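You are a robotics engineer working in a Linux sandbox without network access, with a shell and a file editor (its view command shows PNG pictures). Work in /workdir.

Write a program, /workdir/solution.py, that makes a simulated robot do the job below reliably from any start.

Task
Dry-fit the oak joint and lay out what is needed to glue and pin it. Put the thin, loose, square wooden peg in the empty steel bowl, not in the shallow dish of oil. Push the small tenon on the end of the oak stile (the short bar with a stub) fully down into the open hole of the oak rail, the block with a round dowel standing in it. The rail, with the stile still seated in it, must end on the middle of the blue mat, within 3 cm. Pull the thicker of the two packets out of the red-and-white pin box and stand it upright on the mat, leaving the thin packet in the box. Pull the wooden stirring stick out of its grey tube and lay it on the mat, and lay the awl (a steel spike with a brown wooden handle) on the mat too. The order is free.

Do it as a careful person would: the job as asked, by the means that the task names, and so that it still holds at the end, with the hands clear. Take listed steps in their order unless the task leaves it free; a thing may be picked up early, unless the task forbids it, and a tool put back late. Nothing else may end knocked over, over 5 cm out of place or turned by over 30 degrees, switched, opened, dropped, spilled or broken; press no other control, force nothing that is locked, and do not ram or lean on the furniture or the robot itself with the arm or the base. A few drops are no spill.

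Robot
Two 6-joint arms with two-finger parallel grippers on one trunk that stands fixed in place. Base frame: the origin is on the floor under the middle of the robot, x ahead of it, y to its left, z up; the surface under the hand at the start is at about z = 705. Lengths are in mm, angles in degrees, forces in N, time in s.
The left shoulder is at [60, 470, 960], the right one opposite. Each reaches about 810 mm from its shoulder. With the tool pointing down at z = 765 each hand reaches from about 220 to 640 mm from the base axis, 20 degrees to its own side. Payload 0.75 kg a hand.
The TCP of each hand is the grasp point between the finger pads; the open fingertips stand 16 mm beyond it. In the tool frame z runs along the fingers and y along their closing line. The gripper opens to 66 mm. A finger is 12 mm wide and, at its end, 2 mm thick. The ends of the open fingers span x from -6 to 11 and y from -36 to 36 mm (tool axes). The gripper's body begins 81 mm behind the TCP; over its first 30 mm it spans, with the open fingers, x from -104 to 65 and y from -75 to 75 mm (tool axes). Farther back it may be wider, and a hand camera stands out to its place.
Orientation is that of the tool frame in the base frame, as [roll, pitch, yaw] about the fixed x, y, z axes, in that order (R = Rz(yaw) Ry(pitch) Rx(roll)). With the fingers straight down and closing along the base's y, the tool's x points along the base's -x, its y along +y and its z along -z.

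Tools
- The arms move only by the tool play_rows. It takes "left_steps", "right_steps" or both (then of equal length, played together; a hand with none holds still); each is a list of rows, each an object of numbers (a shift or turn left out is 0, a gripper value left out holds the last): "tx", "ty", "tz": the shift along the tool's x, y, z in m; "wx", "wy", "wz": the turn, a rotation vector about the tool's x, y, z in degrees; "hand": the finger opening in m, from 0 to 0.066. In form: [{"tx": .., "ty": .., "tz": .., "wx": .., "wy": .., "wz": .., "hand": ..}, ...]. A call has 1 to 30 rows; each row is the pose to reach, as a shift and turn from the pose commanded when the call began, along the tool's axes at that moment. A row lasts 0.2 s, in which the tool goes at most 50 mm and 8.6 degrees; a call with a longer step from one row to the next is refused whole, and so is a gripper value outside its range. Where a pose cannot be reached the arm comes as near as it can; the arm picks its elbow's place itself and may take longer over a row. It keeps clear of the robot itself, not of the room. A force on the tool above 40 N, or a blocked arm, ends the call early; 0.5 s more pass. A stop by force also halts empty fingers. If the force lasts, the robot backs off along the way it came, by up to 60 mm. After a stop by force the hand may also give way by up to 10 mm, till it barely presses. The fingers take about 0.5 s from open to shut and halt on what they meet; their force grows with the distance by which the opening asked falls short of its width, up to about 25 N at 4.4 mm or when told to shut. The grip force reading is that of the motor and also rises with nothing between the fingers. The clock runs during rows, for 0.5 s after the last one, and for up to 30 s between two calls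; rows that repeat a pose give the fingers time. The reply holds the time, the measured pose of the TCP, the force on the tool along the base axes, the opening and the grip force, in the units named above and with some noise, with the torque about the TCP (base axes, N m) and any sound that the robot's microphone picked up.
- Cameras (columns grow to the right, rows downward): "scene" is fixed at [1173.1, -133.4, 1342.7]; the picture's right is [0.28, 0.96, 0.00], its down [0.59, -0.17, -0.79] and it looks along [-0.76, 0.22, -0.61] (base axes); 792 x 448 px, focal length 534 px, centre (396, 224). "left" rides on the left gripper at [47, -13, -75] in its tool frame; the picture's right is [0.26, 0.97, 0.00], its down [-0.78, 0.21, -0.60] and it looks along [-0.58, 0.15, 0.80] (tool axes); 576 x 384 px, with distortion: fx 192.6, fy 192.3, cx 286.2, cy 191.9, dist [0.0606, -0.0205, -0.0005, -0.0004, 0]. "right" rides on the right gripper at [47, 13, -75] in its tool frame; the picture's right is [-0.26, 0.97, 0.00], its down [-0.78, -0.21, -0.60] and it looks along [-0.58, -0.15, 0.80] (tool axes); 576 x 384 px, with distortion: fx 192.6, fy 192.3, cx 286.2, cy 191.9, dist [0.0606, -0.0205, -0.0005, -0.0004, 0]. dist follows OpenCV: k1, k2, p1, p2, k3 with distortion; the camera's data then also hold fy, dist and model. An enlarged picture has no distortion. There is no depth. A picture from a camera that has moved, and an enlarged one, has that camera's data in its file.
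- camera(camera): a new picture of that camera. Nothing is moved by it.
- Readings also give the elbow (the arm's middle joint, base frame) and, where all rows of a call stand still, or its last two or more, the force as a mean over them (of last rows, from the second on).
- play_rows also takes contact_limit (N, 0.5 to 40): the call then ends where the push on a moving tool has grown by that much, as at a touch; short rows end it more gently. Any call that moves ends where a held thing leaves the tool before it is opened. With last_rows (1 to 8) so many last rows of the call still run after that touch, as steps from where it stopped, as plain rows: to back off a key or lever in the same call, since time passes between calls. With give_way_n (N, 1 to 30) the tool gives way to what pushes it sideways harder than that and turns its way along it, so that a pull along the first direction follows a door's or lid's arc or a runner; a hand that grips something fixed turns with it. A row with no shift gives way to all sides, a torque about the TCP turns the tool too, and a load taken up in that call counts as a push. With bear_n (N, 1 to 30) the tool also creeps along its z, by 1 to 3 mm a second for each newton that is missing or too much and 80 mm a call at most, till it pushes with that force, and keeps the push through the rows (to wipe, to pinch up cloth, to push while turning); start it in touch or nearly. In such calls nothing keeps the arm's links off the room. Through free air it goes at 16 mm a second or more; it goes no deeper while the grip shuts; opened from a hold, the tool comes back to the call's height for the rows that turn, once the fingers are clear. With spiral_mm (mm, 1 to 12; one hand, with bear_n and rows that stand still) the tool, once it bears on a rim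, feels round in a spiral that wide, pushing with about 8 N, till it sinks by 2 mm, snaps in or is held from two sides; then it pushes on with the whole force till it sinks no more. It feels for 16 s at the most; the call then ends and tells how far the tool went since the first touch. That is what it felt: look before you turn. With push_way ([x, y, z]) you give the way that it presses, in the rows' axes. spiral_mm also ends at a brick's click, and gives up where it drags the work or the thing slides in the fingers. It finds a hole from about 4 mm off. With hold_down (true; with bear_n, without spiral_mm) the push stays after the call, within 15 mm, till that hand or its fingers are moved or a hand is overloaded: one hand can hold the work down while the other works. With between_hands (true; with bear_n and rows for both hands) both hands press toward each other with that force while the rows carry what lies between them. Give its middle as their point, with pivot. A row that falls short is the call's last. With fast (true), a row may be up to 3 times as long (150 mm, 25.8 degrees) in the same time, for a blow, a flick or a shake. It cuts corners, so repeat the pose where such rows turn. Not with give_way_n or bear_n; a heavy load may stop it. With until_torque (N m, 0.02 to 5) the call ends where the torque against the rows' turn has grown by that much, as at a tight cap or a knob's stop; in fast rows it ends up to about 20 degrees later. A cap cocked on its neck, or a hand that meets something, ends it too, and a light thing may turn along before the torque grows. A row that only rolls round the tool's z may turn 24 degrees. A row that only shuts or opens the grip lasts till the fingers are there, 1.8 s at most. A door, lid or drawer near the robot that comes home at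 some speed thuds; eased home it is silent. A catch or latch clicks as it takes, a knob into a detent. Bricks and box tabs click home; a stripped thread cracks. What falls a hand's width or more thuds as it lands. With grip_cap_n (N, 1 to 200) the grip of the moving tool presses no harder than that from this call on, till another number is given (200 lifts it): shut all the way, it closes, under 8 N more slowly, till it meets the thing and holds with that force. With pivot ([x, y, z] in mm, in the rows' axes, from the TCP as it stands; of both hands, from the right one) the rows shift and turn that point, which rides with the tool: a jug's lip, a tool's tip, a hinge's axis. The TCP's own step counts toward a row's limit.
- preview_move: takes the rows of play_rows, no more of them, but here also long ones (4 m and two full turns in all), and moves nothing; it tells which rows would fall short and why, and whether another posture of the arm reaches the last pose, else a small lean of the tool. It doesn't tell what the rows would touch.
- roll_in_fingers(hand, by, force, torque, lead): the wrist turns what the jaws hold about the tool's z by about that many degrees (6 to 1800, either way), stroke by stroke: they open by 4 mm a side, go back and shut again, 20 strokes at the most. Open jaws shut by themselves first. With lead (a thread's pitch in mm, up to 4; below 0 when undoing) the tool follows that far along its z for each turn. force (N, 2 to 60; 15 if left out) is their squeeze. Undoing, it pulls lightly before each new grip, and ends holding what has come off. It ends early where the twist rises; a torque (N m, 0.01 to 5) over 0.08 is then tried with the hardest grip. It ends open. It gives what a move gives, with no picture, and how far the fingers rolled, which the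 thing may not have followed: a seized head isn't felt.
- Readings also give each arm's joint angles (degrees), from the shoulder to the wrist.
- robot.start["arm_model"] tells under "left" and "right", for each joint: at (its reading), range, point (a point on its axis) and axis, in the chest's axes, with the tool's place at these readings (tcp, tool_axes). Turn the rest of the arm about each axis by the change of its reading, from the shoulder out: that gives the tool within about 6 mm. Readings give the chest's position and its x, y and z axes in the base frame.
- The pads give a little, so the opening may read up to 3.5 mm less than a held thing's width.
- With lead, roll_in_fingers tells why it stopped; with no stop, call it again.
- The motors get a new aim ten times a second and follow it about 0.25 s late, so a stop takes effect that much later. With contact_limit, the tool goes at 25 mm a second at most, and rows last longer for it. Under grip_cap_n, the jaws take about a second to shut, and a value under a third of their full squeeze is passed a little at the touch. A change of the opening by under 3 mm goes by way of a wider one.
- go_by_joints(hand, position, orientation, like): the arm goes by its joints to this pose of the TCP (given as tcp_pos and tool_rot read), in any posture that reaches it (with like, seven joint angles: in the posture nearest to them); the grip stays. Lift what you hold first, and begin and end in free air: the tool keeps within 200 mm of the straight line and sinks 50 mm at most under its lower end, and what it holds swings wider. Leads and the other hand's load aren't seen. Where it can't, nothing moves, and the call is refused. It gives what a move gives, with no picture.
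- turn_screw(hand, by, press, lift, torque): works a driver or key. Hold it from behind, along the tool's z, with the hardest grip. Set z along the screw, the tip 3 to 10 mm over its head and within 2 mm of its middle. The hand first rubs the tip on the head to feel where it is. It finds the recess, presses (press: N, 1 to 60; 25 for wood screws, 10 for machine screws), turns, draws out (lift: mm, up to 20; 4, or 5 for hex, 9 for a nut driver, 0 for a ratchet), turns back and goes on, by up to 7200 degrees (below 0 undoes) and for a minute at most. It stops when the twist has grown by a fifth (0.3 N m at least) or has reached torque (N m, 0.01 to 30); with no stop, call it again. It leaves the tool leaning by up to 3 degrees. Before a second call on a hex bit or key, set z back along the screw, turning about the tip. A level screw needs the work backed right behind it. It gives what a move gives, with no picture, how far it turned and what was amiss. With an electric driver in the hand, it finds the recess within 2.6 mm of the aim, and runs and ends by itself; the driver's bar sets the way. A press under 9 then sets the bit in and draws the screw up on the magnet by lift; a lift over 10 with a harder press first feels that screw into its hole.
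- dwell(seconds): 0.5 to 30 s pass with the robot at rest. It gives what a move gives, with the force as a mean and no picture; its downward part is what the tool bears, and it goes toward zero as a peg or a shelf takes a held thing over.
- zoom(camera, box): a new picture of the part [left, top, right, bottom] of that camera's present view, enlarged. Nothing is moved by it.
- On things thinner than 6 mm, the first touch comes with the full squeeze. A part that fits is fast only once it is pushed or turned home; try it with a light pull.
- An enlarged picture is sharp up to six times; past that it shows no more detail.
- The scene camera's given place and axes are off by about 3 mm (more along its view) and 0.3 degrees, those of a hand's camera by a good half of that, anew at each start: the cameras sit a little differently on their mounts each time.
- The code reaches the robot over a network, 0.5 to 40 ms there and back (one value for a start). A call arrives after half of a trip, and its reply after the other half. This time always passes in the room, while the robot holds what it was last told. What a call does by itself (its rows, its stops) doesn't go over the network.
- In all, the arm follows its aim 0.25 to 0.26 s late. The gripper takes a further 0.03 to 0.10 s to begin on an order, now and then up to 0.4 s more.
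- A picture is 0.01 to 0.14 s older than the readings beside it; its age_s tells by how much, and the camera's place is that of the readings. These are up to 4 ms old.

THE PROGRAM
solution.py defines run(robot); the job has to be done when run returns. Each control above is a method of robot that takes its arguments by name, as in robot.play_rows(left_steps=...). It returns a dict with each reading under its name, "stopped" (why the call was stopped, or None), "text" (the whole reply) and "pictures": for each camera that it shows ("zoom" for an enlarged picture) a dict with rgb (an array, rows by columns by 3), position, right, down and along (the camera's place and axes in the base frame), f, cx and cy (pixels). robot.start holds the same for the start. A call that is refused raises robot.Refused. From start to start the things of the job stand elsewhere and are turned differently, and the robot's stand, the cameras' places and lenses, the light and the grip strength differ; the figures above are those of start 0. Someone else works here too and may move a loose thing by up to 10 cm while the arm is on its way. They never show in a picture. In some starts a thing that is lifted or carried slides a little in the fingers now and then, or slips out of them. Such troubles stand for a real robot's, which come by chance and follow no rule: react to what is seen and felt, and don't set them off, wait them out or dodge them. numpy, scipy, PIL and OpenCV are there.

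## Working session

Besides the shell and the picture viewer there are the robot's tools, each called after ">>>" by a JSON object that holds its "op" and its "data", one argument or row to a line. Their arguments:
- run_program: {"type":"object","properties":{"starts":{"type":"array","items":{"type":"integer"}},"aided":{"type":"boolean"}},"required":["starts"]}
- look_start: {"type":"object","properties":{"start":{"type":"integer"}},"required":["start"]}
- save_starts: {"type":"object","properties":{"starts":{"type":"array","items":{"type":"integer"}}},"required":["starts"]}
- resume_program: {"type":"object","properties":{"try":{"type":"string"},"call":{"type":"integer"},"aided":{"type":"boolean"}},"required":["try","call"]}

Start 0 reads:
time: 0.0
left_tcp_pos: [331.0, 126.2, 1008.9]
left_tool_rot: [179.5, -0.4, 179.9]
left_contact_force: [-0.4, -0.1, 0.4]
left_wrist_torque: [0.0, 0.02, -0.02]
left_finger_gap: 66.0
left_gripper_force: 0.1
left_joint angles: [51.7, 16.2, 0.0, 78.2, 0.0, 86.3, 51.7]
left_elbow: [149.8, 359.2, 1231.5]
right_tcp_pos: [317.4, -157.2, 1054.8]
right_tool_rot: [-179.6, -0.3, -179.9]
right_contact_force: [0.1, -0.6, -0.2]
right_wrist_torque: [-0.02, -0.03, 0.01]
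right_finger_gap: 66.1
right_gripper_force: 0.1
right_joint angles: [50.5, 9.3, 0.0, 79.2, 0.0, 92.1, 50.4]
right_elbow: [129.0, -385.0, 1242.5]
chest position: [-0.0, -0.1, 960.0]
chest axes: [[1.0, -0.0002, 0.0], [0.0002, 1.0, 0.0], [0.0, 0.0, 1.0]]
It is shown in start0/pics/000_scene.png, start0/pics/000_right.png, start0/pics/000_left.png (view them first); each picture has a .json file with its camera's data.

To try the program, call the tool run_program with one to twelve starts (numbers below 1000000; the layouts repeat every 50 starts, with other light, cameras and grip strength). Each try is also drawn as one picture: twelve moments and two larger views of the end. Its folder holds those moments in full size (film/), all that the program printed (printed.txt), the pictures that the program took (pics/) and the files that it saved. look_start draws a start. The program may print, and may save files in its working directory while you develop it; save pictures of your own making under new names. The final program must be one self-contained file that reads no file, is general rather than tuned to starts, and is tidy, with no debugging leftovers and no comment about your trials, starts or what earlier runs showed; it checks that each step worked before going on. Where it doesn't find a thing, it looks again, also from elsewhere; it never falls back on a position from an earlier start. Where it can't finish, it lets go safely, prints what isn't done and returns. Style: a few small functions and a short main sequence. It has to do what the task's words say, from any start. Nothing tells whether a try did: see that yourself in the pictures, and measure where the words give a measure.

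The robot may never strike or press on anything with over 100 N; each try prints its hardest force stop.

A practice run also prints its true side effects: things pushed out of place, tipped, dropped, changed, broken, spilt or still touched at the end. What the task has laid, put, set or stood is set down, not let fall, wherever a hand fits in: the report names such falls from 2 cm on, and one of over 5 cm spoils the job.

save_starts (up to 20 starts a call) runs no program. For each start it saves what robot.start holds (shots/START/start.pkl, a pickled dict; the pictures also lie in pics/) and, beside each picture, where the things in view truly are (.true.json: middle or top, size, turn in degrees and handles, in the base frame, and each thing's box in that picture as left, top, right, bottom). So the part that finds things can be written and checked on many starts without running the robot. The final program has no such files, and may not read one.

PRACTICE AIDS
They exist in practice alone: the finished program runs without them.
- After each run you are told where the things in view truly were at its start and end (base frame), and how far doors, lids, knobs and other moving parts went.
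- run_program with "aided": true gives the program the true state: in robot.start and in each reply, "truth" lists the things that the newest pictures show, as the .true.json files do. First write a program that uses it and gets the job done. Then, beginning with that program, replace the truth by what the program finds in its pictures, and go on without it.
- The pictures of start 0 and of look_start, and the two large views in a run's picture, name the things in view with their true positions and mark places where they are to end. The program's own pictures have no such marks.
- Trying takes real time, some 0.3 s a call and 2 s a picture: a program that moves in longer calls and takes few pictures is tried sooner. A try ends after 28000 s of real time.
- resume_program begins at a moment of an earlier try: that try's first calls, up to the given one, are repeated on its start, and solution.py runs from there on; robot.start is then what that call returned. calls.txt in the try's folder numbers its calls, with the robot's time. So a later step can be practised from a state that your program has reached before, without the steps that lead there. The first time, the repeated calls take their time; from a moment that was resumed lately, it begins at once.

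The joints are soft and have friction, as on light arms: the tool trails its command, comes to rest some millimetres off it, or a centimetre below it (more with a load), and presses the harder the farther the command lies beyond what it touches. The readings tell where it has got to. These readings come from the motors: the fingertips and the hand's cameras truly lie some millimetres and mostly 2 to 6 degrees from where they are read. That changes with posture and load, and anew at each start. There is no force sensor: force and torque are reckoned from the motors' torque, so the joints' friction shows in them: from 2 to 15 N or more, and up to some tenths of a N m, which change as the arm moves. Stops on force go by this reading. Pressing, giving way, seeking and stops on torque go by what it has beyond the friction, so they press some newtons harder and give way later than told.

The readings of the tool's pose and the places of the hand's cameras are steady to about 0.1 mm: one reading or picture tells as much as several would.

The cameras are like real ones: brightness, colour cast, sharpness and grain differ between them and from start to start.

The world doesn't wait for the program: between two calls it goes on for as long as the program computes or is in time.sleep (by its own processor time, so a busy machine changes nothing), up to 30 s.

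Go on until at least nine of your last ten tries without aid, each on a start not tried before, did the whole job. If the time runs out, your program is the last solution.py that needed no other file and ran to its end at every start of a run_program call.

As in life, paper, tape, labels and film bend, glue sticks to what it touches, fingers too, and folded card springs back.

```bash
cd /workdir; ls -laR . | head -60; for f in start0/pics/*.json; do echo $f; cat $f; echo; done; nproc; free -g; python3 -c "import sys,numpy,scipy,cv2,PIL;print(sys.version,numpy.__version__,scipy.__version__,cv2.__version__,PIL.__version__)"; pip list 2>/dev/null
```

```text
.:
total 16
drwxr-xr-x  4 agent agent 4096 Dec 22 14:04 .
drwxr-xr-x 22 root  root  4096 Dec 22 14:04 ..
drwxr-xr-x  2 agent agent 4096 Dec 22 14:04 pics
drwxr-xr-x  3 agent agent 4096 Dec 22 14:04 start0

./pics:
total 8
drwxr-xr-x 2 agent agent 4096 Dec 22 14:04 .
drwxr-xr-x 4 agent agent 4096 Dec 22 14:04 ..

./start0:
total 12
drwxr-xr-x 3 agent agent 4096 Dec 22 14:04 .
drwxr-xr-x 4 agent agent 4096 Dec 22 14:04 ..
drwxr-xr-x 2 agent agent 4096 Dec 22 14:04 pics

./start0/pics:
total 1140
drwxr-xr-x 2 agent agent   4096 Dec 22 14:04 .
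drwxr-xr-x 3 agent agent   4096 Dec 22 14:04 ..
-rw-r--r-- 1 agent agent    275 Jan  1  1970 000_left.json
-rw-r--r-- 1 agent agent 304873 Jan  1  1970 000_left.png
-rw-r--r-- 1 agent agent    276 Jan  1  1970 000_right.json
-rw-r--r-- 1 agent agent 303690 Jan  1  1970 000_right.png
-rw-r--r-- 1 agent agent    195 Jan  1  1970 000_scene.json
-rw-r--r-- 1 agent agent 530504 Jan  1  1970 000_scene.png
start0/pics/000_left.json
{"position": [284.8, 113.4, 1084.2], "right": [-0.2548, 0.967, 0.0111], "down": [0.7801, 0.1987, 0.5934], "along": [0.5715, 0.1598, -0.8049], "f": 192.6, "cx": 286.2, "cy": 191.9, "fy": 192.3, "dist": [0.0606, -0.0205, -0.0005, -0.0004, 0], "model": "radial", "age_s": 0.023}
start0/pics/000_right.json
{"position": [269.7, -144.9, 1129.4], "right": [0.2552, 0.9669, -0.0075], "down": [0.779, -0.201, 0.594], "along": [0.5728, -0.1575, -0.8044], "f": 192.6, "cx": 286.2, "cy": 191.9, "fy": 192.3, "dist": [0.0606, -0.0205, -0.0005, -0.0004, 0], "model": "radial", "age_s": 0.017}
start0/pics/000_scene.json
{"position": [1173.1, -133.4, 1342.7], "right": [0.2774, 0.9608, 0.0], "down": [0.5888, -0.17, -0.7902], "along": [-0.7592, 0.2192, -0.6129], "f": 534.3, "cx": 396.0, "cy": 224.0, "age_s": 0.044}
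2
               total        used        free      shared  buff/cache   available
Mem:               3           0           3           0           0           3
Swap:              0           0           0
3.13.15 (main, Aug  5 2026, 12:25:43) [GCC 15.3.0] 2.3.5 1.16.1 4.12.0 12.3.0
```

View /workdir/start0/pics/000_scene.png

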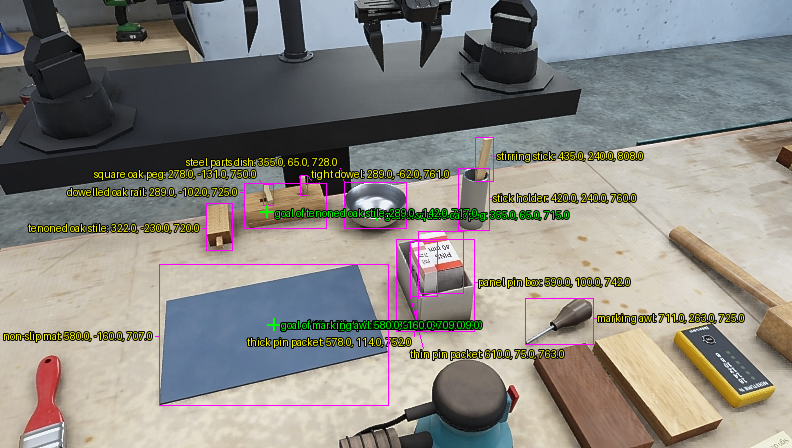

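View /workdir/start0/pics/000_left.png

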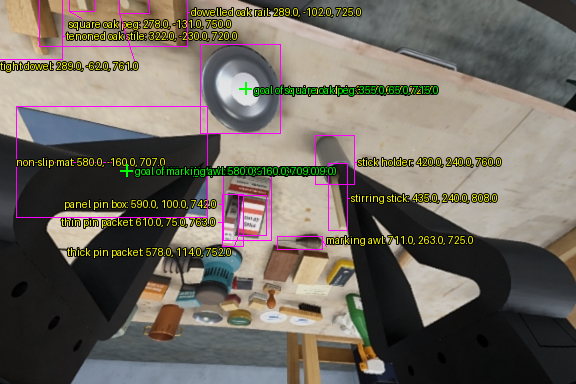

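View /workdir/start0/pics/000_right.png

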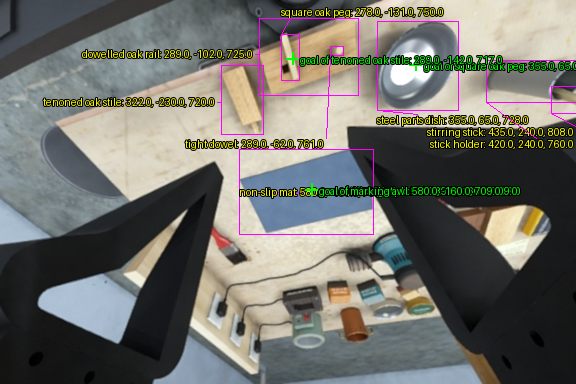

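>>> {"op": "save_starts", "data": {
  "starts": [0,1,2,3,4,5,6,7,8,9,10,11,12,13,14,15,16,17,18,19]
}}

```text
shots/0: start.pkl, pics/000_scene.true.json, pics/000_right.true.json, pics/000_left.true.json
shots/1: start.pkl, pics/000_scene.true.json, pics/000_right.true.json, pics/000_left.true.json
shots/2: start.pkl, pics/000_scene.true.json, pics/000_right.true.json, pics/000_left.true.json
shots/3: start.pkl, pics/000_scene.true.json, pics/000_right.true.json, pics/000_left.true.json
shots/4: start.pkl, pics/000_scene.true.json, pics/000_right.true.json, pics/000_left.true.json
shots/5: start.pkl, pics/000_scene.true.json, pics/000_right.true.json, pics/000_left.true.json
shots/6: start.pkl, pics/000_scene.true.json, pics/000_right.true.json, pics/000_left.true.json
shots/7: start.pkl, pics/000_scene.true.json, pics/000_right.true.json, pics/000_left.true.json
shots/8: start.pkl, pics/000_scene.true.json, pics/000_right.true.json, pics/000_left.true.json
shots/9: start.pkl, pics/000_scene.true.json, pics/000_right.true.json, pics/000_left.true.json
shots/10: start.pkl, pics/000_scene.true.json, pics/000_right.true.json, pics/000_left.true.json
shots/11: start.pkl, pics/000_scene.true.json, pics/000_right.true.json, pics/000_left.true.json
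shots/12: start.pkl, pics/000_scene.true.json, pics/000_right.true.json, pics/000_left.true.json
shots/13: start.pkl, pics/000_scene.true.json, pics/000_right.true.json, pics/000_left.true.json
shots/14: start.pkl, pics/000_scene.true.json, pics/000_right.true.json, pics/000_left.true.json
shots/15: start.pkl, pics/000_scene.true.json, pics/000_right.true.json, pics/000_left.true.json
shots/16: start.pkl, pics/000_scene.true.json, pics/000_right.true.json, pics/000_left.true.json
shots/17: start.pkl, pics/000_scene.true.json, pics/000_right.true.json, pics/000_left.true.json
shots/18: start.pkl, pics/000_scene.true.json, pics/000_right.true.json, pics/000_left.true.json
shots/19: start.pkl, pics/000_scene.true.json, pics/000_right.true.json, pics/000_left.true.json
```

```bash
cd /workdir; ls -R shots | head -40; cat shots/0/pics/*scene*.true.json
```

```text
shots:
0
1
10
11
12
13
14
15
16
17
18
19
2
3
4
5
6
7
8
9

shots/0:
pics
start.pkl

shots/0/pics:
000_left.json
000_left.png
000_left.true.json
000_right.json
000_right.png
000_right.true.json
000_scene.json
000_scene.png
000_scene.true.json

shots/1:
pics
start.pkl
{"time_s": 0.0, "things": [{"name": "square oak peg", "centre": [278.0, -131.0, 750.0], "size": [10.0, 10.0, 60.0], "yaw": -86.0, "tilt": 90, "foot_top_z": [745.0, 755.0], "box": [263, 184, 273, 205]}, {"name": "steel parts dish", "centre": [355.0, 65.0, 728.0], "size": [120.0, 117.0, 46.0], "yaw": 18.0, "tilt": 0, "foot_top_z": [705.0, 751.0], "box": [344, 182, 406, 228]}, {"name": "tenoned oak stile", "centre": [322.0, -230.0, 720.0], "size": [40.0, 30.0, 115.0], "yaw": -90.0, "tilt": 90, "foot_top_z": [705.0, 735.0], "box": [206, 203, 232, 250]}, {"name": "rail mortise", "top": [289.0, -142.0, 717.0], "size": [12.0, 12.0], "yaw": -90.0}, {"name": "dowelled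 oak rail", "centre": [289.0, -102.0, 725.0], "size": [150.0, 60.0, 40.0], "yaw": -90.0, "tilt": 0, "foot_top_z": [705.0, 745.0], "box": [244, 183, 326, 228]}, {"name": "top side of the mat", "top": [580.0, -160.0, 709.0], "size": [320.0, 200.0], "yaw": -90.0}, {"name": "thick pin packet", "centre": [578.0, 114.0, 752.0], "size": [44.0, 90.0, 86.0], "yaw": -90.0, "tilt": 0, "foot_top_z": [709.0, 795.0], "box": [418, 231, 463, 293]}, {"name": "stirring stick", "centre": [435.0, 240.0, 808.0], "size": [16.0, 6.0, 200.0], "yaw": -90.0, "tilt": 9, "foot_top_z": [709.0, 907.0], "box": [475, 137, 493, 181]}, {"name": "marking awl", "centre": [711.0, 263.0, 725.0], "size": [38.0, 130.0, 38.0], "yaw": -164.0, "tilt": 2, "foot_top_z": [704.0, 746.0], "box": [525, 298, 593, 344]}, {"name": "stick holder", "centre": [420.0, 240.0, 760.0], "size": [48.0, 48.0, 110.0], "yaw": -90.0, "tilt": 0, "foot_top_z": [705.0, 815.0], "box": [458, 168, 489, 230]}, {"name": "tight dowel", "centre": [289.0, -62.0, 761.0], "moves": "slides", "axis": [0.0, 0.0, -1.0], "now": 0.0, "shut_open": [0.0, 20.0], "box": [300, 175, 307, 195]}, {"name": "thin pin packet", "centre": [610.0, 75.0, 763.0], "size": [20.0, 70.0, 108.0], "yaw": -90.0, "tilt": 0, "foot_top_z": [709.0, 817.0], "box": [410, 241, 437, 296]}, {"name": "panel pin box", "centre": [590.0, 100.0, 742.0], "size": [85.0, 130.0, 75.0], "yaw": -90.0, "tilt": 0, "foot_top_z": [705.0, 780.0], "box": [396, 239, 474, 331]}, {"name": "non-slip mat", "centre": [580.0, -160.0, 707.0], "size": [320.0, 200.0, 4.0], "yaw": -90.0, "tilt": 0, "foot_top_z": [705.0, 709.0], "box": [159, 264, 388, 405]}]}
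```

>>> {"op": "save_starts", "data": {
  "starts": [20,21,22,23,24,25,26,27,28,29,30,31,32,33,34,35,36,37,38,39]
}}

```text
shots/20: start.pkl, pics/000_scene.true.json, pics/000_right.true.json, pics/000_left.true.json
shots/21: start.pkl, pics/000_scene.true.json, pics/000_right.true.json, pics/000_left.true.json
shots/22: start.pkl, pics/000_scene.true.json, pics/000_right.true.json, pics/000_left.true.json
shots/23: start.pkl, pics/000_scene.true.json, pics/000_right.true.json, pics/000_left.true.json
shots/24: start.pkl, pics/000_scene.true.json, pics/000_right.true.json, pics/000_left.true.json
shots/25: start.pkl, pics/000_scene.true.json, pics/000_right.true.json, pics/000_left.true.json
shots/26: start.pkl, pics/000_scene.true.json, pics/000_right.true.json, pics/000_left.true.json
shots/27: start.pkl, pics/000_scene.true.json, pics/000_right.true.json, pics/000_left.true.json
shots/28: start.pkl, pics/000_scene.true.json, pics/000_right.true.json, pics/000_left.true.json
shots/29: start.pkl, pics/000_scene.true.json, pics/000_right.true.json, pics/000_left.true.json
shots/30: start.pkl, pics/000_scene.true.json, pics/000_right.true.json, pics/000_left.true.json
shots/31: start.pkl, pics/000_scene.true.json, pics/000_right.true.json, pics/000_left.true.json
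shots/32: start.pkl, pics/000_scene.true.json, pics/000_right.true.json, pics/000_left.true.json
shots/33: start.pkl, pics/000_scene.true.json, pics/000_right.true.json, pics/000_left.true.json
shots/34: start.pkl, pics/000_scene.true.json, pics/000_right.true.json, pics/000_left.true.json
shots/35: start.pkl, pics/000_scene.true.json, pics/000_right.true.json, pics/000_left.true.json
shots/36: start.pkl, pics/000_scene.true.json, pics/000_right.true.json, pics/000_left.true.json
shots/37: start.pkl, pics/000_scene.true.json, pics/000_right.true.json, pics/000_left.true.json
shots/38: start.pkl, pics/000_scene.true.json, pics/000_right.true.json, pics/000_left.true.json
shots/39: start.pkl, pics/000_scene.true.json, pics/000_right.true.json, pics/000_left.true.json
```

```bash
cd /workdir; cat > summ.py <<'E'
import json,sys,pickle
for s in map(int,sys.argv[1:]):
    print('--',s)
    seen={}
    for c in ('scene','left','right'):
        for t in json.load(open(f'shots/{s}/pics/000_{c}.true.json'))['things']:
            seen.setdefault(t['name'],t)
    for n in sorted(seen):
        t=seen[n]
        print('  ',n,t.get('centre',t.get('top')),t.get('size'),t.get('yaw'),t.get('tilt'),t.get('foot_top_z'))
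E
python3 summ.py 0 1 2 3 4 5 6 7
python3 - <<'E'
import pickle
d=pickle.load(open('/workdir/shots/0/start.pkl','rb'))
for k,v in d.items():
    if k!='pictures': print(k,':',v)
print({k:{a:(b if a!='rgb' else b.shape) for a,b in v.items()} for k,v in d['pictures'].items()})
E
```

```text
-- 0
   dowelled oak rail [289.0, -102.0, 725.0] [150.0, 60.0, 40.0] -90.0 0 [705.0, 745.0]
   marking awl [711.0, 263.0, 725.0] [38.0, 130.0, 38.0] -164.0 2 [704.0, 746.0]
   non-slip mat [580.0, -160.0, 707.0] [320.0, 200.0, 4.0] -90.0 0 [705.0, 709.0]
   panel pin box [590.0, 100.0, 742.0] [85.0, 130.0, 75.0] -90.0 0 [705.0, 780.0]
   rail mortise [289.0, -142.0, 717.0] [12.0, 12.0] -90.0 None None
   square oak peg [278.0, -131.0, 750.0] [10.0, 10.0, 60.0] -86.0 90 [745.0, 755.0]
   steel parts dish [355.0, 65.0, 728.0] [120.0, 117.0, 46.0] 18.0 0 [705.0, 751.0]
   stick holder [420.0, 240.0, 760.0] [48.0, 48.0, 110.0] -90.0 0 [705.0, 815.0]
   stirring stick [435.0, 240.0, 808.0] [16.0, 6.0, 200.0] -90.0 9 [709.0, 907.0]
   tenoned oak stile [322.0, -230.0, 720.0] [40.0, 30.0, 115.0] -90.0 90 [705.0, 735.0]
   thick pin packet [578.0, 114.0, 752.0] [44.0, 90.0, 86.0] -90.0 0 [709.0, 795.0]
   thin pin packet [610.0, 75.0, 763.0] [20.0, 70.0, 108.0] -90.0 0 [709.0, 817.0]
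   tight dowel [289.0, -62.0, 761.0] None None None None
   top side of the mat [580.0, -160.0, 709.0] [320.0, 200.0] -90.0 None None
-- 1
   dowelled oak rail [414.0, -82.0, 725.0] [150.0, 60.0, 40.0] -90.0 0 [705.0, 745.0]
   marking awl [692.0, 267.0, 725.0] [38.0, 130.0, 38.0] -145.0 2 [704.0, 746.0]
   non-slip mat [580.0, -160.0, 707.0] [320.0, 200.0, 4.0] -90.0 0 [705.0, 709.0]
   panel pin box [590.0, 100.0, 742.0] [85.0, 130.0, 75.0] -90.0 0 [705.0, 780.0]
   rail mortise [414.0, -122.0, 717.0] [12.0, 12.0] -90.0 None None
   square oak peg [403.0, -111.0, 750.0] [10.0, 10.0, 60.0] -86.0 90 [745.0, 755.0]
   steel parts dish [312.0, 121.0, 728.0] [120.0, 117.0, 46.0] 106.0 0 [705.0, 751.0]
   stick holder [420.0, 240.0, 760.0] [48.0, 48.0, 110.0] -90.0 0 [705.0, 815.0]
   stirring stick [435.0, 240.0, 808.0] [16.0, 6.0, 200.0] -90.0 9 [709.0, 907.0]
   tenoned oak stile [323.0, -230.0, 720.0] [40.0, 30.0, 115.0] -90.0 90 [705.0, 735.0]
   thick pin packet [578.0, 114.0, 752.0] [44.0, 90.0, 86.0] -90.0 0 [709.0, 795.0]
   thin pin packet [610.0, 75.0, 763.0] [20.0, 70.0, 108.0] -90.0 0 [709.0, 817.0]
   tight dowel [414.0, -42.0, 761.0] None None None None
   top side of the mat [580.0, -160.0, 709.0] [320.0, 200.0] -90.0 None None
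-- 2
   dowelled oak rail [326.0, -26.0, 725.0] [150.0, 60.0, 40.0] -90.0 0 [705.0, 745.0]
   marking awl [704.0, 357.0, 725.0] [38.0, 130.0, 38.0] 70.0 2 [704.0, 746.0]
   panel pin box [640.0, 100.0, 742.0] [85.0, 130.0, 75.0] -90.0 0 [705.0, 780.0]
   rail mortise [326.0, -66.0, 717.0] [12.0, 12.0] -90.0 None None
   square oak peg [315.0, -55.0, 750.0] [10.0, 10.0, 60.0] -86.0 90 [745.0, 755.0]
   steel parts dish [458.0, 92.0, 728.0] [120.0, 117.0, 46.0] 105.0 0 [705.0, 751.0]
   stick holder [470.0, 240.0, 760.0] [48.0, 48.0, 110.0] -90.0 0 [705.0, 815.0]
   stirring stick [485.0, 240.0, 808.0] [16.0, 6.0, 200.0] -90.0 9 [709.0, 907.0]
   tenoned oak stile [372.0, -230.0, 720.0] [40.0, 30.0, 115.0] -90.0 90 [705.0, 735.0]
   thick pin packet [628.0, 114.0, 752.0] [44.0, 90.0, 86.0] -90.0 0 [709.0, 795.0]
   thin pin packet [660.0, 75.0, 763.0] [20.0, 70.0, 108.0] -90.0 0 [709.0, 817.0]
   tight dowel [326.0, 14.0, 761.0] None None None None
   top side of the mat [630.0, -160.0, 709.0] [320.0, 200.0] -90.0 None None
-- 3
   abrasives drawer [454.0, -263.0, 551.0] None None None None
   dowelled oak rail [437.0, -115.0, 725.0] [150.0, 60.0, 40.0] -90.0 0 [705.0, 745.0]
   glue brush [670.0, -460.0, 713.0] [220.0, 51.0, 17.0] 8.0 0 [705.0, 722.0]
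   marking awl [660.0, 349.0, 725.0] [38.0, 130.0, 38.0] -174.0 2 [704.0, 746.0]
   non-slip mat [580.0, -160.0, 707.0] [320.0, 200.0, 4.0] -90.0 0 [705.0, 709.0]
   panel pin box [590.0, 100.0, 742.0] [85.0, 130.0, 75.0] -90.0 0 [705.0, 780.0]
   rail mortise [437.0, -155.0, 717.0] [12.0, 12.0] -90.0 None None
   square oak peg [426.0, -144.0, 750.0] [10.0, 10.0, 60.0] -86.0 90 [745.0, 755.0]
   steel parts dish [373.0, 139.0, 728.0] [120.0, 117.0, 46.0] 88.0 0 [705.0, 751.0]
   stick holder [420.0, 240.0, 760.0] [48.0, 48.0, 110.0] -90.0 0 [705.0, 815.0]
   stirring stick [435.0, 240.0, 808.0] [16.0, 6.0, 200.0] -90.0 9 [709.0, 907.0]
   tenoned oak stile [322.0, -230.0, 720.0] [40.0, 30.0, 115.0] -90.0 90 [705.0, 735.0]
   thick pin packet [578.0, 114.0, 752.0] [44.0, 90.0, 86.0] -90.0 0 [709.0, 795.0]
   thin pin packet [610.0, 75.0, 763.0] [20.0, 70.0, 108.0] -90.0 0 [709.0, 817.0]
   tight dowel [437.0, -75.0, 761.0] None None None None
   top side of the mat [580.0, -160.0, 709.0] [320.0, 200.0] -90.0 None None
-- 4
   dowelled oak rail [483.0, -94.0, 725.0] [150.0, 60.0, 40.0] -90.0 0 [705.0, 745.0]
   marking awl [573.0, 305.0, 725.0] [38.0, 130.0, 38.0] -13.0 2 [704.0, 746.0]
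   non-slip mat [630.0, -110.0, 707.0] [320.0, 200.0, 4.0] -90.0 0 [705.0, 709.0]
   panel pin box [640.0, 150.0, 742.0] [85.0, 130.0, 75.0] -90.0 0 [705.0, 780.0]
   rail mortise [483.0, -134.0, 717.0] [12.0, 12.0] -90.0 None None
   square oak peg [472.0, -123.0, 750.0] [10.0, 10.0, 60.0] -86.0 90 [745.0, 755.0]
   steel parts dish [393.0, 123.0, 728.0] [120.0, 117.0, 46.0] 11.0 0 [705.0, 751.0]
   stick holder [470.0, 290.0, 760.0] [48.0, 48.0, 110.0] -90.0 0 [705.0, 815.0]
   stirring stick [485.0, 290.0, 808.0] [16.0, 6.0, 200.0] -90.0 9 [709.0, 907.0]
   tenoned oak stile [372.0, -180.0, 720.0] [40.0, 30.0, 115.0] -90.0 90 [705.0, 735.0]
   thick pin packet [628.0, 164.0, 752.0] [44.0, 90.0, 86.0] -90.0 0 [709.0, 795.0]
   thin pin packet [660.0, 125.0, 763.0] [20.0, 70.0, 108.0] -90.0 0 [709.0, 817.0]
   tight dowel [483.0, -54.0, 761.0] None None None None
   top side of the mat [630.0, -110.0, 709.0] [320.0, 200.0] -90.0 None None
-- 5
   dowelled oak rail [385.0, -142.0, 725.0] [150.0, 60.0, 40.0] -90.0 0 [705.0, 745.0]
   marking awl [610.0, 229.0, 725.0] [38.0, 130.0, 38.0] 130.0 2 [704.0, 746.0]
   non-slip mat [580.0, -210.0, 707.0] [320.0, 200.0, 4.0] -90.0 0 [705.0, 709.0]
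   panel pin box [590.0, 50.0, 742.0] [85.0, 130.0, 75.0] -90.0 0 [705.0, 780.0]
   rail mortise [385.0, -182.0, 717.0] [12.0, 12.0] -90.0 None None
   square oak peg [374.0, -171.0, 750.0] [10.0, 10.0, 60.0] -86.0 90 [745.0, 755.0]
   steel parts dish [428.0, 82.0, 728.0] [120.0, 117.0, 46.0] 86.0 0 [705.0, 751.0]
   stick holder [420.0, 190.0, 760.0] [48.0, 48.0, 110.0] -90.0 0 [705.0, 815.0]
   stirring stick [435.0, 190.0, 808.0] [16.0, 6.0, 200.0] -90.0 9 [709.0, 907.0]
   tenoned oak stile [322.0, -280.0, 720.0] [40.0, 30.0, 115.0] -90.0 90 [705.0, 735.0]
   thick pin packet [578.0, 64.0, 752.0] [44.0, 90.0, 86.0] -90.0 0 [709.0, 795.0]
   thin pin packet [610.0, 25.0, 763.0] [20.0, 70.0, 108.0] -90.0 0 [709.0, 817.0]
   tight dowel [385.0, -102.0, 761.0] None None None None
   top side of the mat [580.0, -210.0, 709.0] [320.0, 200.0] -90.0 None None
-- 6
   dowelled oak rail [423.0, -126.0, 725.0] [150.0, 60.0, 40.0] -90.0 0 [705.0, 745.0]
   glue brush [670.0, -510.0, 713.0] [220.0, 51.0, 17.0] 8.0 0 [705.0, 722.0]
   marking awl [544.0, 270.0, 725.0] [38.0, 130.0, 38.0] -80.0 2 [704.0, 746.0]
   non-slip mat [580.0, -210.0, 707.0] [320.0, 200.0, 4.0] -90.0 0 [705.0, 709.0]
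   panel pin box [590.0, 50.0, 742.0] [85.0, 130.0, 75.0] -90.0 0 [705.0, 780.0]
   rail mortise [423.0, -166.0, 717.0] [12.0, 12.0] -90.0 None None
   square oak peg [412.0, -155.0, 750.0] [10.0, 10.0, 60.0] -86.0 90 [745.0, 755.0]
   steel parts dish [395.0, 34.0, 728.0] [120.0, 117.0, 46.0] -3.0 0 [705.0, 751.0]
   stick holder [420.0, 190.0, 760.0] [48.0, 48.0, 110.0] -90.0 0 [705.0, 815.0]
   stirring stick [435.0, 190.0, 808.0] [16.0, 6.0, 200.0] -90.0 9 [709.0, 907.0]
   tenoned oak stile [322.0, -280.0, 720.0] [40.0, 30.0, 115.0] -90.0 90 [705.0, 735.0]
   thick pin packet [578.0, 64.0, 752.0] [44.0, 90.0, 86.0] -90.0 0 [709.0, 795.0]
   thin pin packet [610.0, 25.0, 763.0] [20.0, 70.0, 108.0] -90.0 0 [709.0, 817.0]
   tight dowel [423.0, -86.0, 761.0] None None None None
   top side of the mat [580.0, -210.0, 709.0] [320.0, 200.0] -90.0 None None
-- 7
   dowelled oak rail [351.0, -121.0, 725.0] [150.0, 60.0, 40.0] -90.0 0 [705.0, 745.0]
   marking awl [630.0, 370.0, 725.0] [38.0, 130.0, 38.0] 23.0 2 [704.0, 746.0]
   non-slip mat [580.0, -160.0, 707.0] [320.0, 200.0, 4.0] -90.0 0 [705.0, 709.0]
   panel pin box [590.0, 100.0, 742.0] [85.0, 130.0, 75.0] -90.0 0 [705.0, 780.0]
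   rail mortise [351.0, -161.0, 717.0] [12.0, 12.0] -90.0 None None
   square oak peg [340.0, -150.0, 750.0] [10.0, 10.0, 60.0] -86.0 90 [745.0, 755.0]
   steel parts dish [364.0, 124.0, 728.0] [120.0, 117.0, 46.0] 162.0 0 [705.0, 751.0]
   stick holder [420.0, 240.0, 760.0] [48.0, 48.0, 110.0] -90.0 0 [705.0, 815.0]
   stirring stick [435.0, 240.0, 808.0] [16.0, 6.0, 200.0] -90.0 9 [709.0, 907.0]
   tenoned oak stile [322.0, -230.0, 720.0] [40.0, 30.0, 115.0] -90.0 90 [705.0, 735.0]
   thick pin packet [578.0, 114.0, 752.0] [44.0, 90.0, 86.0] -90.0 0 [709.0, 795.0]
   thin pin packet [610.0, 75.0, 763.0] [20.0, 70.0, 108.0] -90.0 0 [709.0, 817.0]
   tight dowel [351.0, -81.0, 761.0] None None None None
   top side of the mat [580.0, -160.0, 709.0] [320.0, 200.0] -90.0 None None
stopped : None
text : time: 0.0
left_tcp_pos: [331.0, 126.2, 1008.9]
left_tool_rot: [179.5, -0.4, 179.9]
left_contact_force: [-0.4, -0.1, 0.4]
left_wrist_torque: [0.0, 0.02, -0.02]
left_finger_gap: 66.0
left_gripper_force: 0.1
left_joint angles: [51.7, 16.2, 0.0, 78.2, 0.0, 86.3, 51.7]
left_elbow: [149.8, 359.2, 1231.5]
right_tcp_pos: [317.4, -157.2, 1054.8]
right_tool_rot: [-179.6, -0.3, -179.9]
right_contact_force: [0.1, -0.6, -0.2]
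right_wrist_torque: [-0.02, -0.03, 0.01]
right_finger_gap: 66.1
right_gripper_force: 0.1
right_joint angles: [50.5, 9.3, 0.0, 79.2, 0.0, 92.1, 50.4]
right_elbow: [129.0, -385.0, 1242.5]
chest position: [-0.0, -0.1, 960.0]
chest axes: [[1.0, -0.0002, 0.0], [0.0002, 1.0, 0.0], [0.0, 0.0, 1.0]]
time : 0.0
left_tcp_pos : [331.0, 126.2, 1008.9]
left_tool_rot : [179.5, -0.4, 179.9]
left_contact_force : [-0.4, -0.1, 0.4]
left_wrist_torque : [0.0, 0.02, -0.02]
left_finger_gap : 66.0
left_gripper_force : 0.1
left_joint angles : [51.7, 16.2, 0.0, 78.2, 0.0, 86.3, 51.7]
left_elbow : [149.8, 359.2, 1231.5]
right_tcp_pos : [317.4, -157.2, 1054.8]
right_tool_rot : [-179.6, -0.3, -179.9]
right_contact_force : [0.1, -0.6, -0.2]
right_wrist_torque : [-0.02, -0.03, 0.01]
right_finger_gap : 66.1
right_gripper_force : 0.1
right_joint angles : [50.5, 9.3, 0.0, 79.2, 0.0, 92.1, 50.4]
right_elbow : [129.0, -385.0, 1242.5]
chest position : [-0.0, -0.1, 960.0]
chest axes : [[1.0, -0.0002, 0.0], [0.0002, 1.0, 0.0], [0.0, 0.0, 1.0]]
arm_model : {'left': {'at': [51.74, 16.2, 0.0, 78.18, 0.04, 86.31, 51.65], 'range': [[-175.0, 175.0], [-104.0, 70.0], [0.0, 0.0], [2.0, 178.0], [-175.0, 175.0], [-105.0, 126.0], [-175.0, 175.0]], 'point': [[60.0, 470.0, -48.0], [60.0, 470.0, 0.0], [60.0, 470.0, 0.0], [147.2, 359.4, 271.5], [270.7, 202.8, 256.2], [332.5, 124.5, 248.6], [331.6, 125.4, 143.8]], 'axis': [[0.0, 0.0, -1.0], [0.7852, 0.6192, 0.0], [0.0, 0.0, 0.0], [0.7852, 0.6192, 0.0], [-0.6174, 0.7829, 0.0763], [0.7852, 0.6193, -0.0007], [0.008, -0.0091, 0.9999]], 'slides': [False, False, False, False, False, False, False], 'tcp': [330.9, 126.3, 48.9], 'tool_axes': [[-1.0, 0.0007, 0.0072], [0.0008, 1.0, 0.009], [-0.0072, 0.009, -0.9999]]}, 'right': {'at': [50.55, 9.29, 0.0, 79.17, 0.02, 92.08, 50.42], 'range':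 [[-175.0, 175.0], [-104.0, 70.0], [0.0, 0.0], [2.0, 178.0], [-175.0, 175.0], [-105.0, 126.0], [-175.0, 175.0]], 'point': [[60.0, -470.0, -48.1], [60.0, -470.0, 0.0], [60.0, -470.0, 0.0], [128.1, -387.2, 286.4], [255.2, -232.8, 291.8], [318.7, -155.7, 294.5], [318.0, -156.4, 189.8]], 'axis': [[0.0, 0.0, 1.0], [-0.7721, 0.6355, 0.0], [0.0, 0.0, 0.0], [-0.7721, 0.6355, 0.0], [0.6352, 0.7719, 0.0268], [-0.7721, 0.6355, 0.0003], [-0.0063, -0.0072, -1.0]], 'slides': [False, False, False, False, False, False, False], 'tcp': [317.5, -157.1, 94.8], 'tool_axes': [[-1.0, -0.0015, 0.0055], [-0.0015, 1.0, -0.0072], [-0.0055, -0.0072, -1.0]]}}
{'scene': {'position': array([1173.1, -133.4, 1342.7]), 'right': array([0.2774, 0.9608, 0.    ]), 'down': array([ 0.5888, -0.17  , -0.7902]), 'along': array([-0.7592,  0.2192, -0.6129]), 'f': 534.3, 'cx': 396.0, 'cy': 224.0, 'age_s': 0.044, 'rgb': (448, 792, 3)}, 'right': {'position': array([ 269.7, -144.9, 1129.4]), 'right': array([ 0.2552,  0.9669, -0.0075]), 'down': array([ 0.779, -0.201,  0.594]), 'along': array([ 0.5728, -0.1575, -0.8044]), 'f': 192.6, 'cx': 286.2, 'cy': 191.9, 'fy': 192.3, 'dist': array([ 0.0606, -0.0205, -0.0005, -0.0004,  0.    ]), 'model': 'radial', 'age_s': 0.017, 'rgb': (384, 576, 3)}, 'left': {'position': array([ 284.8,  113.4, 1084.2]), 'right': array([-0.2548,  0.967 ,  0.0111]), 'down': array([0.7801, 0.1987, 0.5934]), 'along': array([ 0.5715,  0.1598, -0.8049]), 'f': 192.6, 'cx': 286.2, 'cy': 191.9, 'fy': 192.3, 'dist': array([ 0.0606, -0.0205, -0.0005, -0.0004,  0.    ]), 'model': 'radial', 'age_s': 0.023, 'rgb': (384, 576, 3)}}
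```

```bash
cd /workdir; cat > summ2.py <<'E'
import json,sys,pickle
allnames=set()
for s in range(40):
    seen={}
    for c in ('scene','left','right'):
        for t in json.load(open(f'shots/{s}/pics/000_{c}.true.json'))['things']:
            seen.setdefault(t['name'],t)
    allnames|=set(seen)
    def g(n):
        t=seen.get(n)
        if not t: return '-'
        c=t.get('centre',t.get('top'))
        return f"({c[0]:.0f},{c[1]:.0f}|{t.get('yaw'):.0f})"
    d=pickle.load(open(f'shots/{s}/start.pkl','rb'))
    print(s,'mat',g('top side of the mat'),'rail',g('dowelled oak rail'),'stile',g('tenoned oak stile'),'bowl',g('steel parts dish'),'awl',g('marking awl'),'box',g('panel pin box'),'tube',g('stick holder'),'cam',d['pictures']['scene']['position'],d['pictures']['scene']['f'])
print(allnames)
E
python3 summ2.py
python3 - <<'E'
from PIL import Image
for k in range(2):
    W=Image.new('RGB',(792*2,448*3))
    for i in range(6):
        W.paste(Image.open(f'/workdir/shots/{k*6+i}/pics/000_scene.png'),((i%2)*792,(i//2)*448))
    W.save(f'/workdir/pics/m{k}.png')
E
```

```text
0 mat (580,-160|-90) rail (289,-102|-90) stile (322,-230|-90) bowl (355,65|18) awl (711,263|-164) box (590,100|-90) tube (420,240|-90) cam [1173.1 -133.4 1342.7] 534.3
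1 mat (580,-160|-90) rail (414,-82|-90) stile (323,-230|-90) bowl (312,121|106) awl (692,267|-145) box (590,100|-90) tube (420,240|-90) cam [ 410.1  788.9 1338.9] 597.3
2 mat (630,-160|-90) rail (326,-26|-90) stile (372,-230|-90) bowl (458,92|105) awl (704,357|70) box (640,100|-90) tube (470,240|-90) cam [ 843.6 -379.5 1637. ] 453.0
3 mat (580,-160|-90) rail (437,-115|-90) stile (322,-230|-90) bowl (373,139|88) awl (660,349|-174) box (590,100|-90) tube (420,240|-90) cam [ 338.  -504.3 1654.3] 440.7
4 mat (630,-110|-90) rail (483,-94|-90) stile (372,-180|-90) bowl (393,123|11) awl (573,305|-13) box (640,150|-90) tube (470,290|-90) cam [1158.9 -386.9 1817.7] 615.4
5 mat (580,-210|-90) rail (385,-142|-90) stile (322,-280|-90) bowl (428,82|86) awl (610,229|130) box (590,50|-90) tube (420,190|-90) cam [ 797. -389. 1624.] 437.4
6 mat (580,-210|-90) rail (423,-126|-90) stile (322,-280|-90) bowl (395,34|-3) awl (544,270|-80) box (590,50|-90) tube (420,190|-90) cam [ 634.6  913.3 1698.9] 615.4
7 mat (580,-160|-90) rail (351,-121|-90) stile (322,-230|-90) bowl (364,124|162) awl (630,370|23) box (590,100|-90) tube (420,240|-90) cam [1001.8 -810.4 2212.6] 615.4
8 mat (530,-210|-90) rail (324,-135|-90) stile (272,-280|-90) bowl (260,72|-94) awl (612,282|-168) box (540,50|-90) tube (370,190|-90) cam [ 861.7 -226.3 1627.3] 441.7
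9 mat (580,-110|-90) rail (272,-57|-90) stile (322,-180|-90) bowl (343,133|-96) awl (673,364|-136) box (590,150|-90) tube (420,290|-90) cam [1495.4   24.3 1534.5] 615.4
10 mat (630,-110|-90) rail (396,-58|-90) stile (372,-180|-90) bowl (485,149|18) awl (638,365|-52) box (640,150|-90) tube (470,290|-90) cam [1177.5  145.4 1918.8] 615.4
11 mat (580,-160|-90) rail (384,-49|-90) stile (323,-230|-90) bowl (352,103|174) awl (573,223|-77) box (590,100|-90) tube (420,240|-90) cam [ 684.4  644.1 1385.1] 568.4
12 mat (580,-110|-90) rail (280,-57|-90) stile (322,-180|-90) bowl (433,162|-168) awl (636,394|-7) box (590,150|-90) tube (420,290|-90) cam [ 626.  -436.5 1635.8] 448.4
13 mat (580,-160|-90) rail (372,-113|-90) stile (322,-230|-90) bowl (346,104|165) awl (508,180|86) box (590,100|-90) tube (420,240|-90) cam [1233.4 -152.  1772.7] 615.4
14 mat (580,-110|-90) rail (371,-22|-90) stile (322,-180|-90) bowl (359,148|69) awl (574,247|-97) box (590,150|-90) tube (420,290|-90) cam [ 9.3550e+02 -1.0000e-01  1.5795e+03] 530.5
15 mat (530,-110|-90) rail (229,-15|-90) stile (273,-180|-90) bowl (369,165|85) awl (657,220|-162) box (540,150|-90) tube (370,290|-90) cam [ 967.3 -198.3 1487.9] 462.0
16 mat (630,-110|-90) rail (450,-35|-90) stile (373,-180|-90) bowl (354,256|86) awl (656,347|23) box (640,150|-90) tube (470,290|-90) cam [1179.  -303.1 1854.4] 615.4
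17 mat (530,-110|-90) rail (320,-5|-90) stile (272,-180|-90) bowl (301,145|3) awl (642,231|-2) box (540,150|-90) tube (370,290|-90) cam [ 825.5 -366.7 1517.2] 478.7
18 mat (630,-110|-90) rail (369,-3|-90) stile (372,-180|-90) bowl (451,170|-44) awl (766,348|180) box (640,150|-90) tube (470,290|-90) cam [ 977.3 -242.6 1561.8] 471.3
19 mat (580,-160|-90) rail (427,-114|-90) stile (322,-230|-90) bowl (371,128|-97) awl (596,210|81) box (590,100|-90) tube (420,240|-90) cam [ 612.1  711.5 1315.5] 587.9
20 mat (580,-160|-90) rail (442,-122|-90) stile (322,-230|-90) bowl (419,90|174) awl (634,304|158) box (590,100|-90) tube (420,240|-90) cam [ 944.4 -140.  1603.3] 492.1
21 mat (630,-160|-90) rail (410,-59|-90) stile (372,-230|-90) bowl (436,119|43) awl (621,301|29) box (640,100|-90) tube (470,240|-90) cam [ 928.9 -433.6 1526.5] 454.1
22 mat (630,-110|-90) rail (495,-141|-90) stile (372,-180|-90) bowl (377,132|-131) awl (692,321|-132) box (640,150|-90) tube (470,290|-90) cam [ 999.5 -174.9 1561.3] 474.3
23 mat (580,-160|-90) rail (312,-87|-90) stile (323,-230|-90) bowl (319,107|-55) awl (582,371|-106) box (590,100|-90) tube (420,240|-90) cam [ 817.4 -401.8 1601. ] 420.1
24 mat (630,-160|-90) rail (483,-117|-90) stile (373,-230|-90) bowl (431,76|168) awl (625,357|-139) box (640,100|-90) tube (470,240|-90) cam [ 506.6  861.  1377.7] 521.6
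25 mat (580,-160|-90) rail (434,-94|-90) stile (322,-230|-90) bowl (308,108|174) awl (608,312|93) box (590,100|-90) tube (420,240|-90) cam [ 834.3 -463.  1532.8] 476.5
26 mat (580,-210|-90) rail (334,-143|-90) stile (323,-280|-90) bowl (429,60|153) awl (567,202|-99) box (590,50|-90) tube (420,190|-90) cam [1199.3 -191.8 1822.6] 615.4
27 mat (580,-160|-90) rail (282,-63|-90) stile (322,-230|-90) bowl (385,119|-179) awl (620,376|98) box (590,100|-90) tube (420,240|-90) cam [1470.7  134.5 1561.2] 615.4
28 mat (580,-160|-90) rail (432,-135|-90) stile (323,-230|-90) bowl (323,78|-103) awl (610,291|-19) box - tube (420,240|-90) cam [ 847.  -318.1 1623.6] 456.9
29 mat (580,-160|-90) rail (292,-117|-90) stile (322,-230|-90) bowl (307,113|120) awl (670,284|-22) box (590,100|-90) tube (420,240|-90) cam [ 928.7 -349.9 1550.4] 488.7
30 mat (530,-210|-90) rail (266,-144|-90) stile (272,-280|-90) bowl (297,52|165) awl (588,332|29) box (540,50|-90) tube (370,190|-90) cam [ 930.9 -356.2 1544.8] 468.8
31 mat (580,-160|-90) rail (429,-74|-90) stile (322,-230|-90) bowl (333,104|128) awl (533,304|-144) box (590,100|-90) tube (420,240|-90) cam [1111.1  135.  1444.4] 611.3
32 mat (580,-110|-90) rail (427,-128|-90) stile (323,-180|-90) bowl (312,223|-78) awl (612,347|-140) box (590,150|-90) tube (420,290|-90) cam [1823.   -72.4 1740.1] 615.4
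33 mat (630,-160|-90) rail (414,-100|-90) stile (372,-230|-90) bowl (432,127|-80) awl (595,385|67) box (640,100|-90) tube (470,240|-90) cam [1222.3 -303.  1861.3] 615.4
34 mat (580,-160|-90) rail (389,-108|-90) stile (323,-230|-90) bowl (350,116|80) awl (646,326|-101) box (590,100|-90) tube (420,240|-90) cam [ 929.8  -59.9 1621.8] 481.0
35 mat (630,-160|-90) rail (422,-123|-90) stile (372,-230|-90) bowl (359,229|88) awl (674,301|23) box (640,100|-90) tube (470,240|-90) cam [1123.  -274.4 1430.7] 491.0
36 mat (580,-160|-90) rail (298,-76|-90) stile (322,-230|-90) bowl (316,123|-91) awl (677,304|14) box (590,100|-90) tube (420,240|-90) cam [ 482.  -630.6 1550.4] 460.9
37 mat (580,-210|-90) rail (325,-152|-90) stile (322,-280|-90) bowl (362,69|53) awl (545,255|-107) box (590,50|-90) tube (420,190|-90) cam [ 664.9 -553.3 1601.6] 400.6
38 mat (580,-160|-90) rail (276,6|-90) stile (322,-230|-90) bowl (428,93|85) awl (598,301|-79) box (590,100|-90) tube (420,240|-90) cam [1158.1   58.6 1366. ] 594.1
39 mat (530,-160|-90) rail (271,-93|-90) stile (273,-230|-90) bowl (261,103|72) awl (559,350|94) box (540,100|-90) tube (370,240|-90) cam [ 954.1  -93.7 1562.2] 478.0
{'stick holder', 'thin pin packet', 'rail mortise', 'glue brush', 'non-slip mat', 'panel pin box', 'dowelled oak rail', 'tenoned oak stile', 'marking awl', 'abrasives drawer', 'stirring stick', 'top side of the mat', 'thick pin packet', 'steel parts dish', 'tight dowel', 'sander switch', 'square oak peg'}
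```

View /workdir/pics/m0.png

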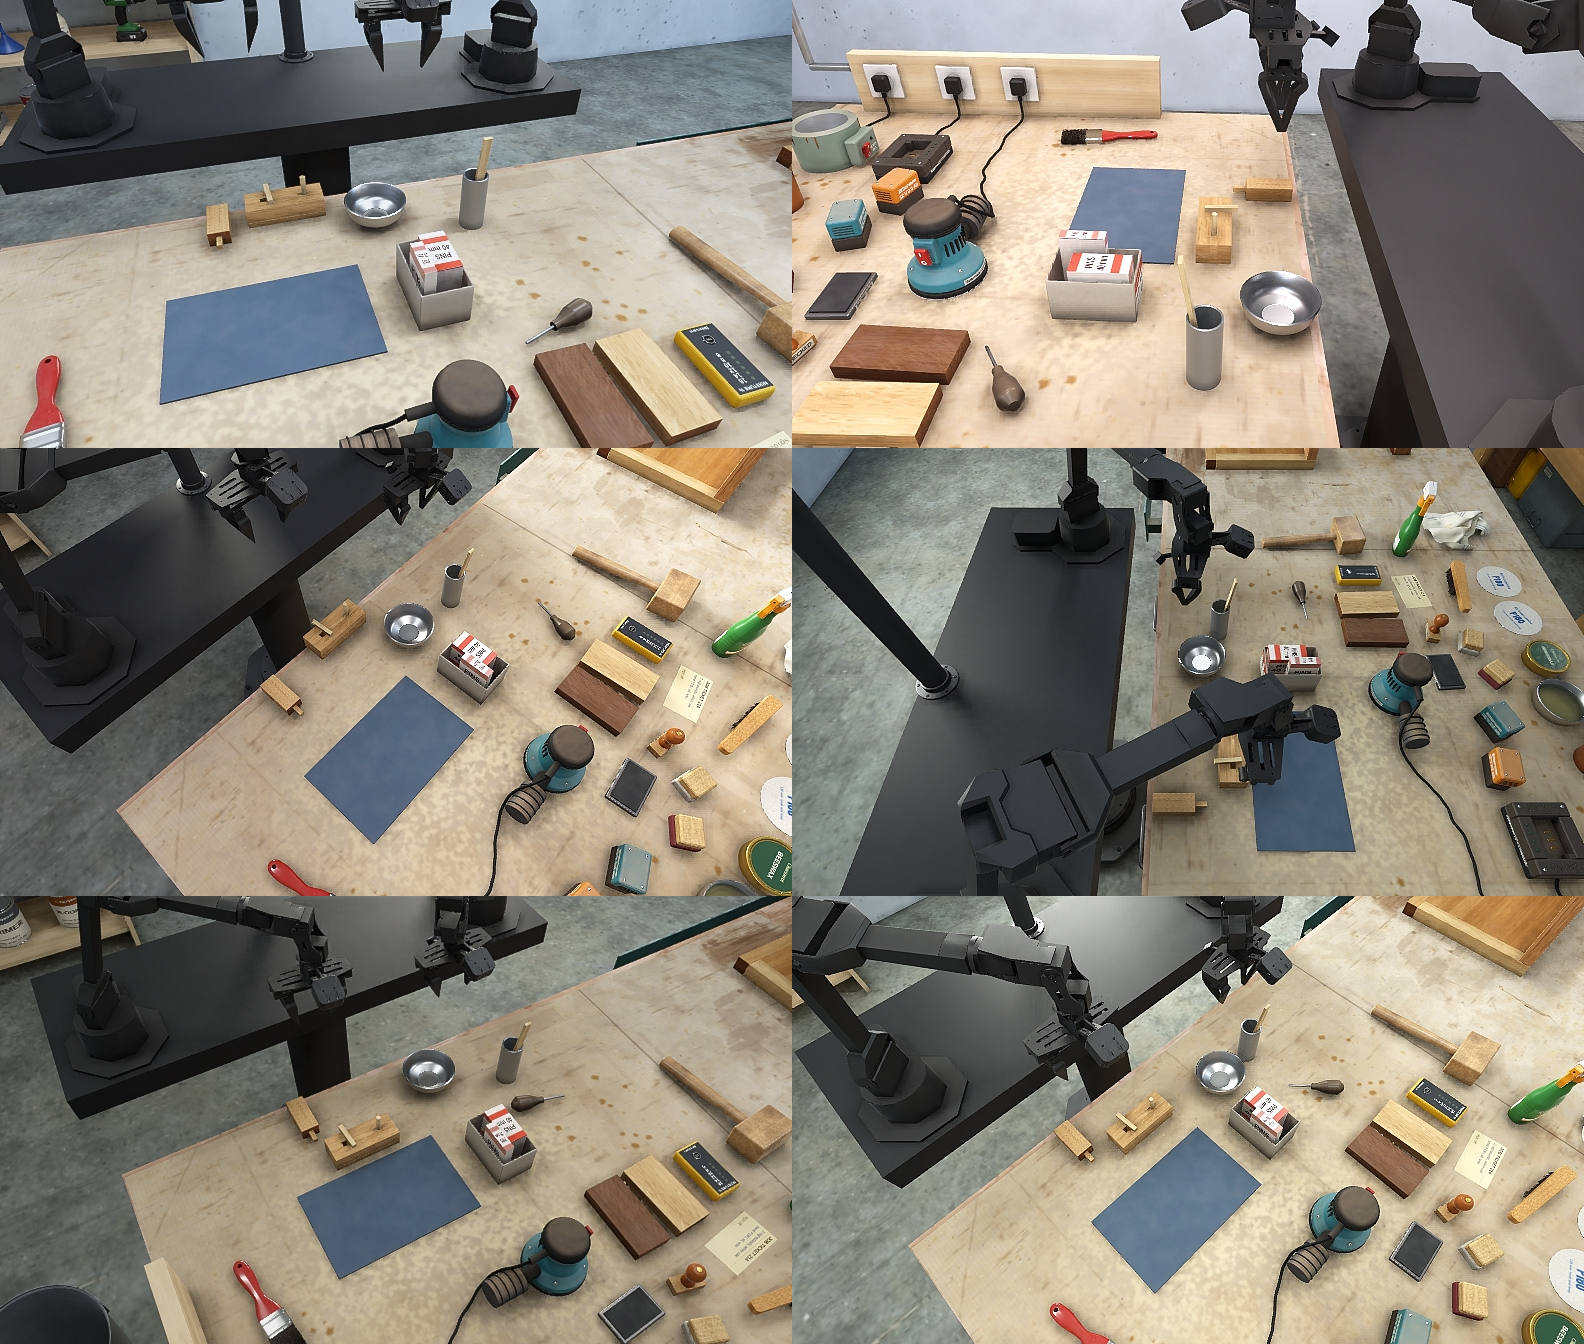

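```bash
cd /workdir; cat > solution.py <<'E'
import numpy as np, json
def proj(c,p):
    d=np.array(p,float)-c['position']
    return np.array([c['cx']+c['f']*(d@c['right'])/(d@c['along']), c['cy']+c['f']*(d@c['down'])/(d@c['along'])])
def run(robot):
    print(robot.start.keys())
    print([m for m in dir(robot)])
    T={t['name']:t for t in robot.start['truth']} if isinstance(robot.start['truth'],list) else robot.start['truth']
    print(robot.start['truth'])
    c=robot.start['pictures']['scene']
    for n,p in (('rail',(289,-102,735)),('stile',(322,-230,720)),('box',(590,100,760)),('tube',(420,240,810)),('awl',(711,263,725)),('bowl',(355,65,728))):
        u,v=proj(c,p)
        r=robot.zoom(camera='scene',box=[int(u-66),int(v-50),int(u+66),int(v+50)])
        print(n,r['text'],{k:(v if k!='rgb' else v.shape) for k,v in r['pictures']['zoom'].items()})
    r=robot.zoom(camera='right',box=[220,10,370,140])
    print(r['text'],{k:(v if k!='rgb' else v.shape) for k,v in r['pictures']['zoom'].items()})
    r=robot.play_rows(right_steps=[{'tz':0.01*i} for i in range(1,11)])
    print(r.keys(), r['text'], r['pictures'].keys())
    r=robot.camera(camera='right')
    print(r.keys(), r['text'], r['pictures'].keys())
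    r=robot.dwell(seconds=1)
    print(r.keys(), r['text'], r['pictures'].keys())
    r=robot.preview_move(right_steps=[{'tz':0.1},{'tz':0.1,'wy':80}])
    print(r.keys(), r['text'])
E
```

```text
(no output)
```

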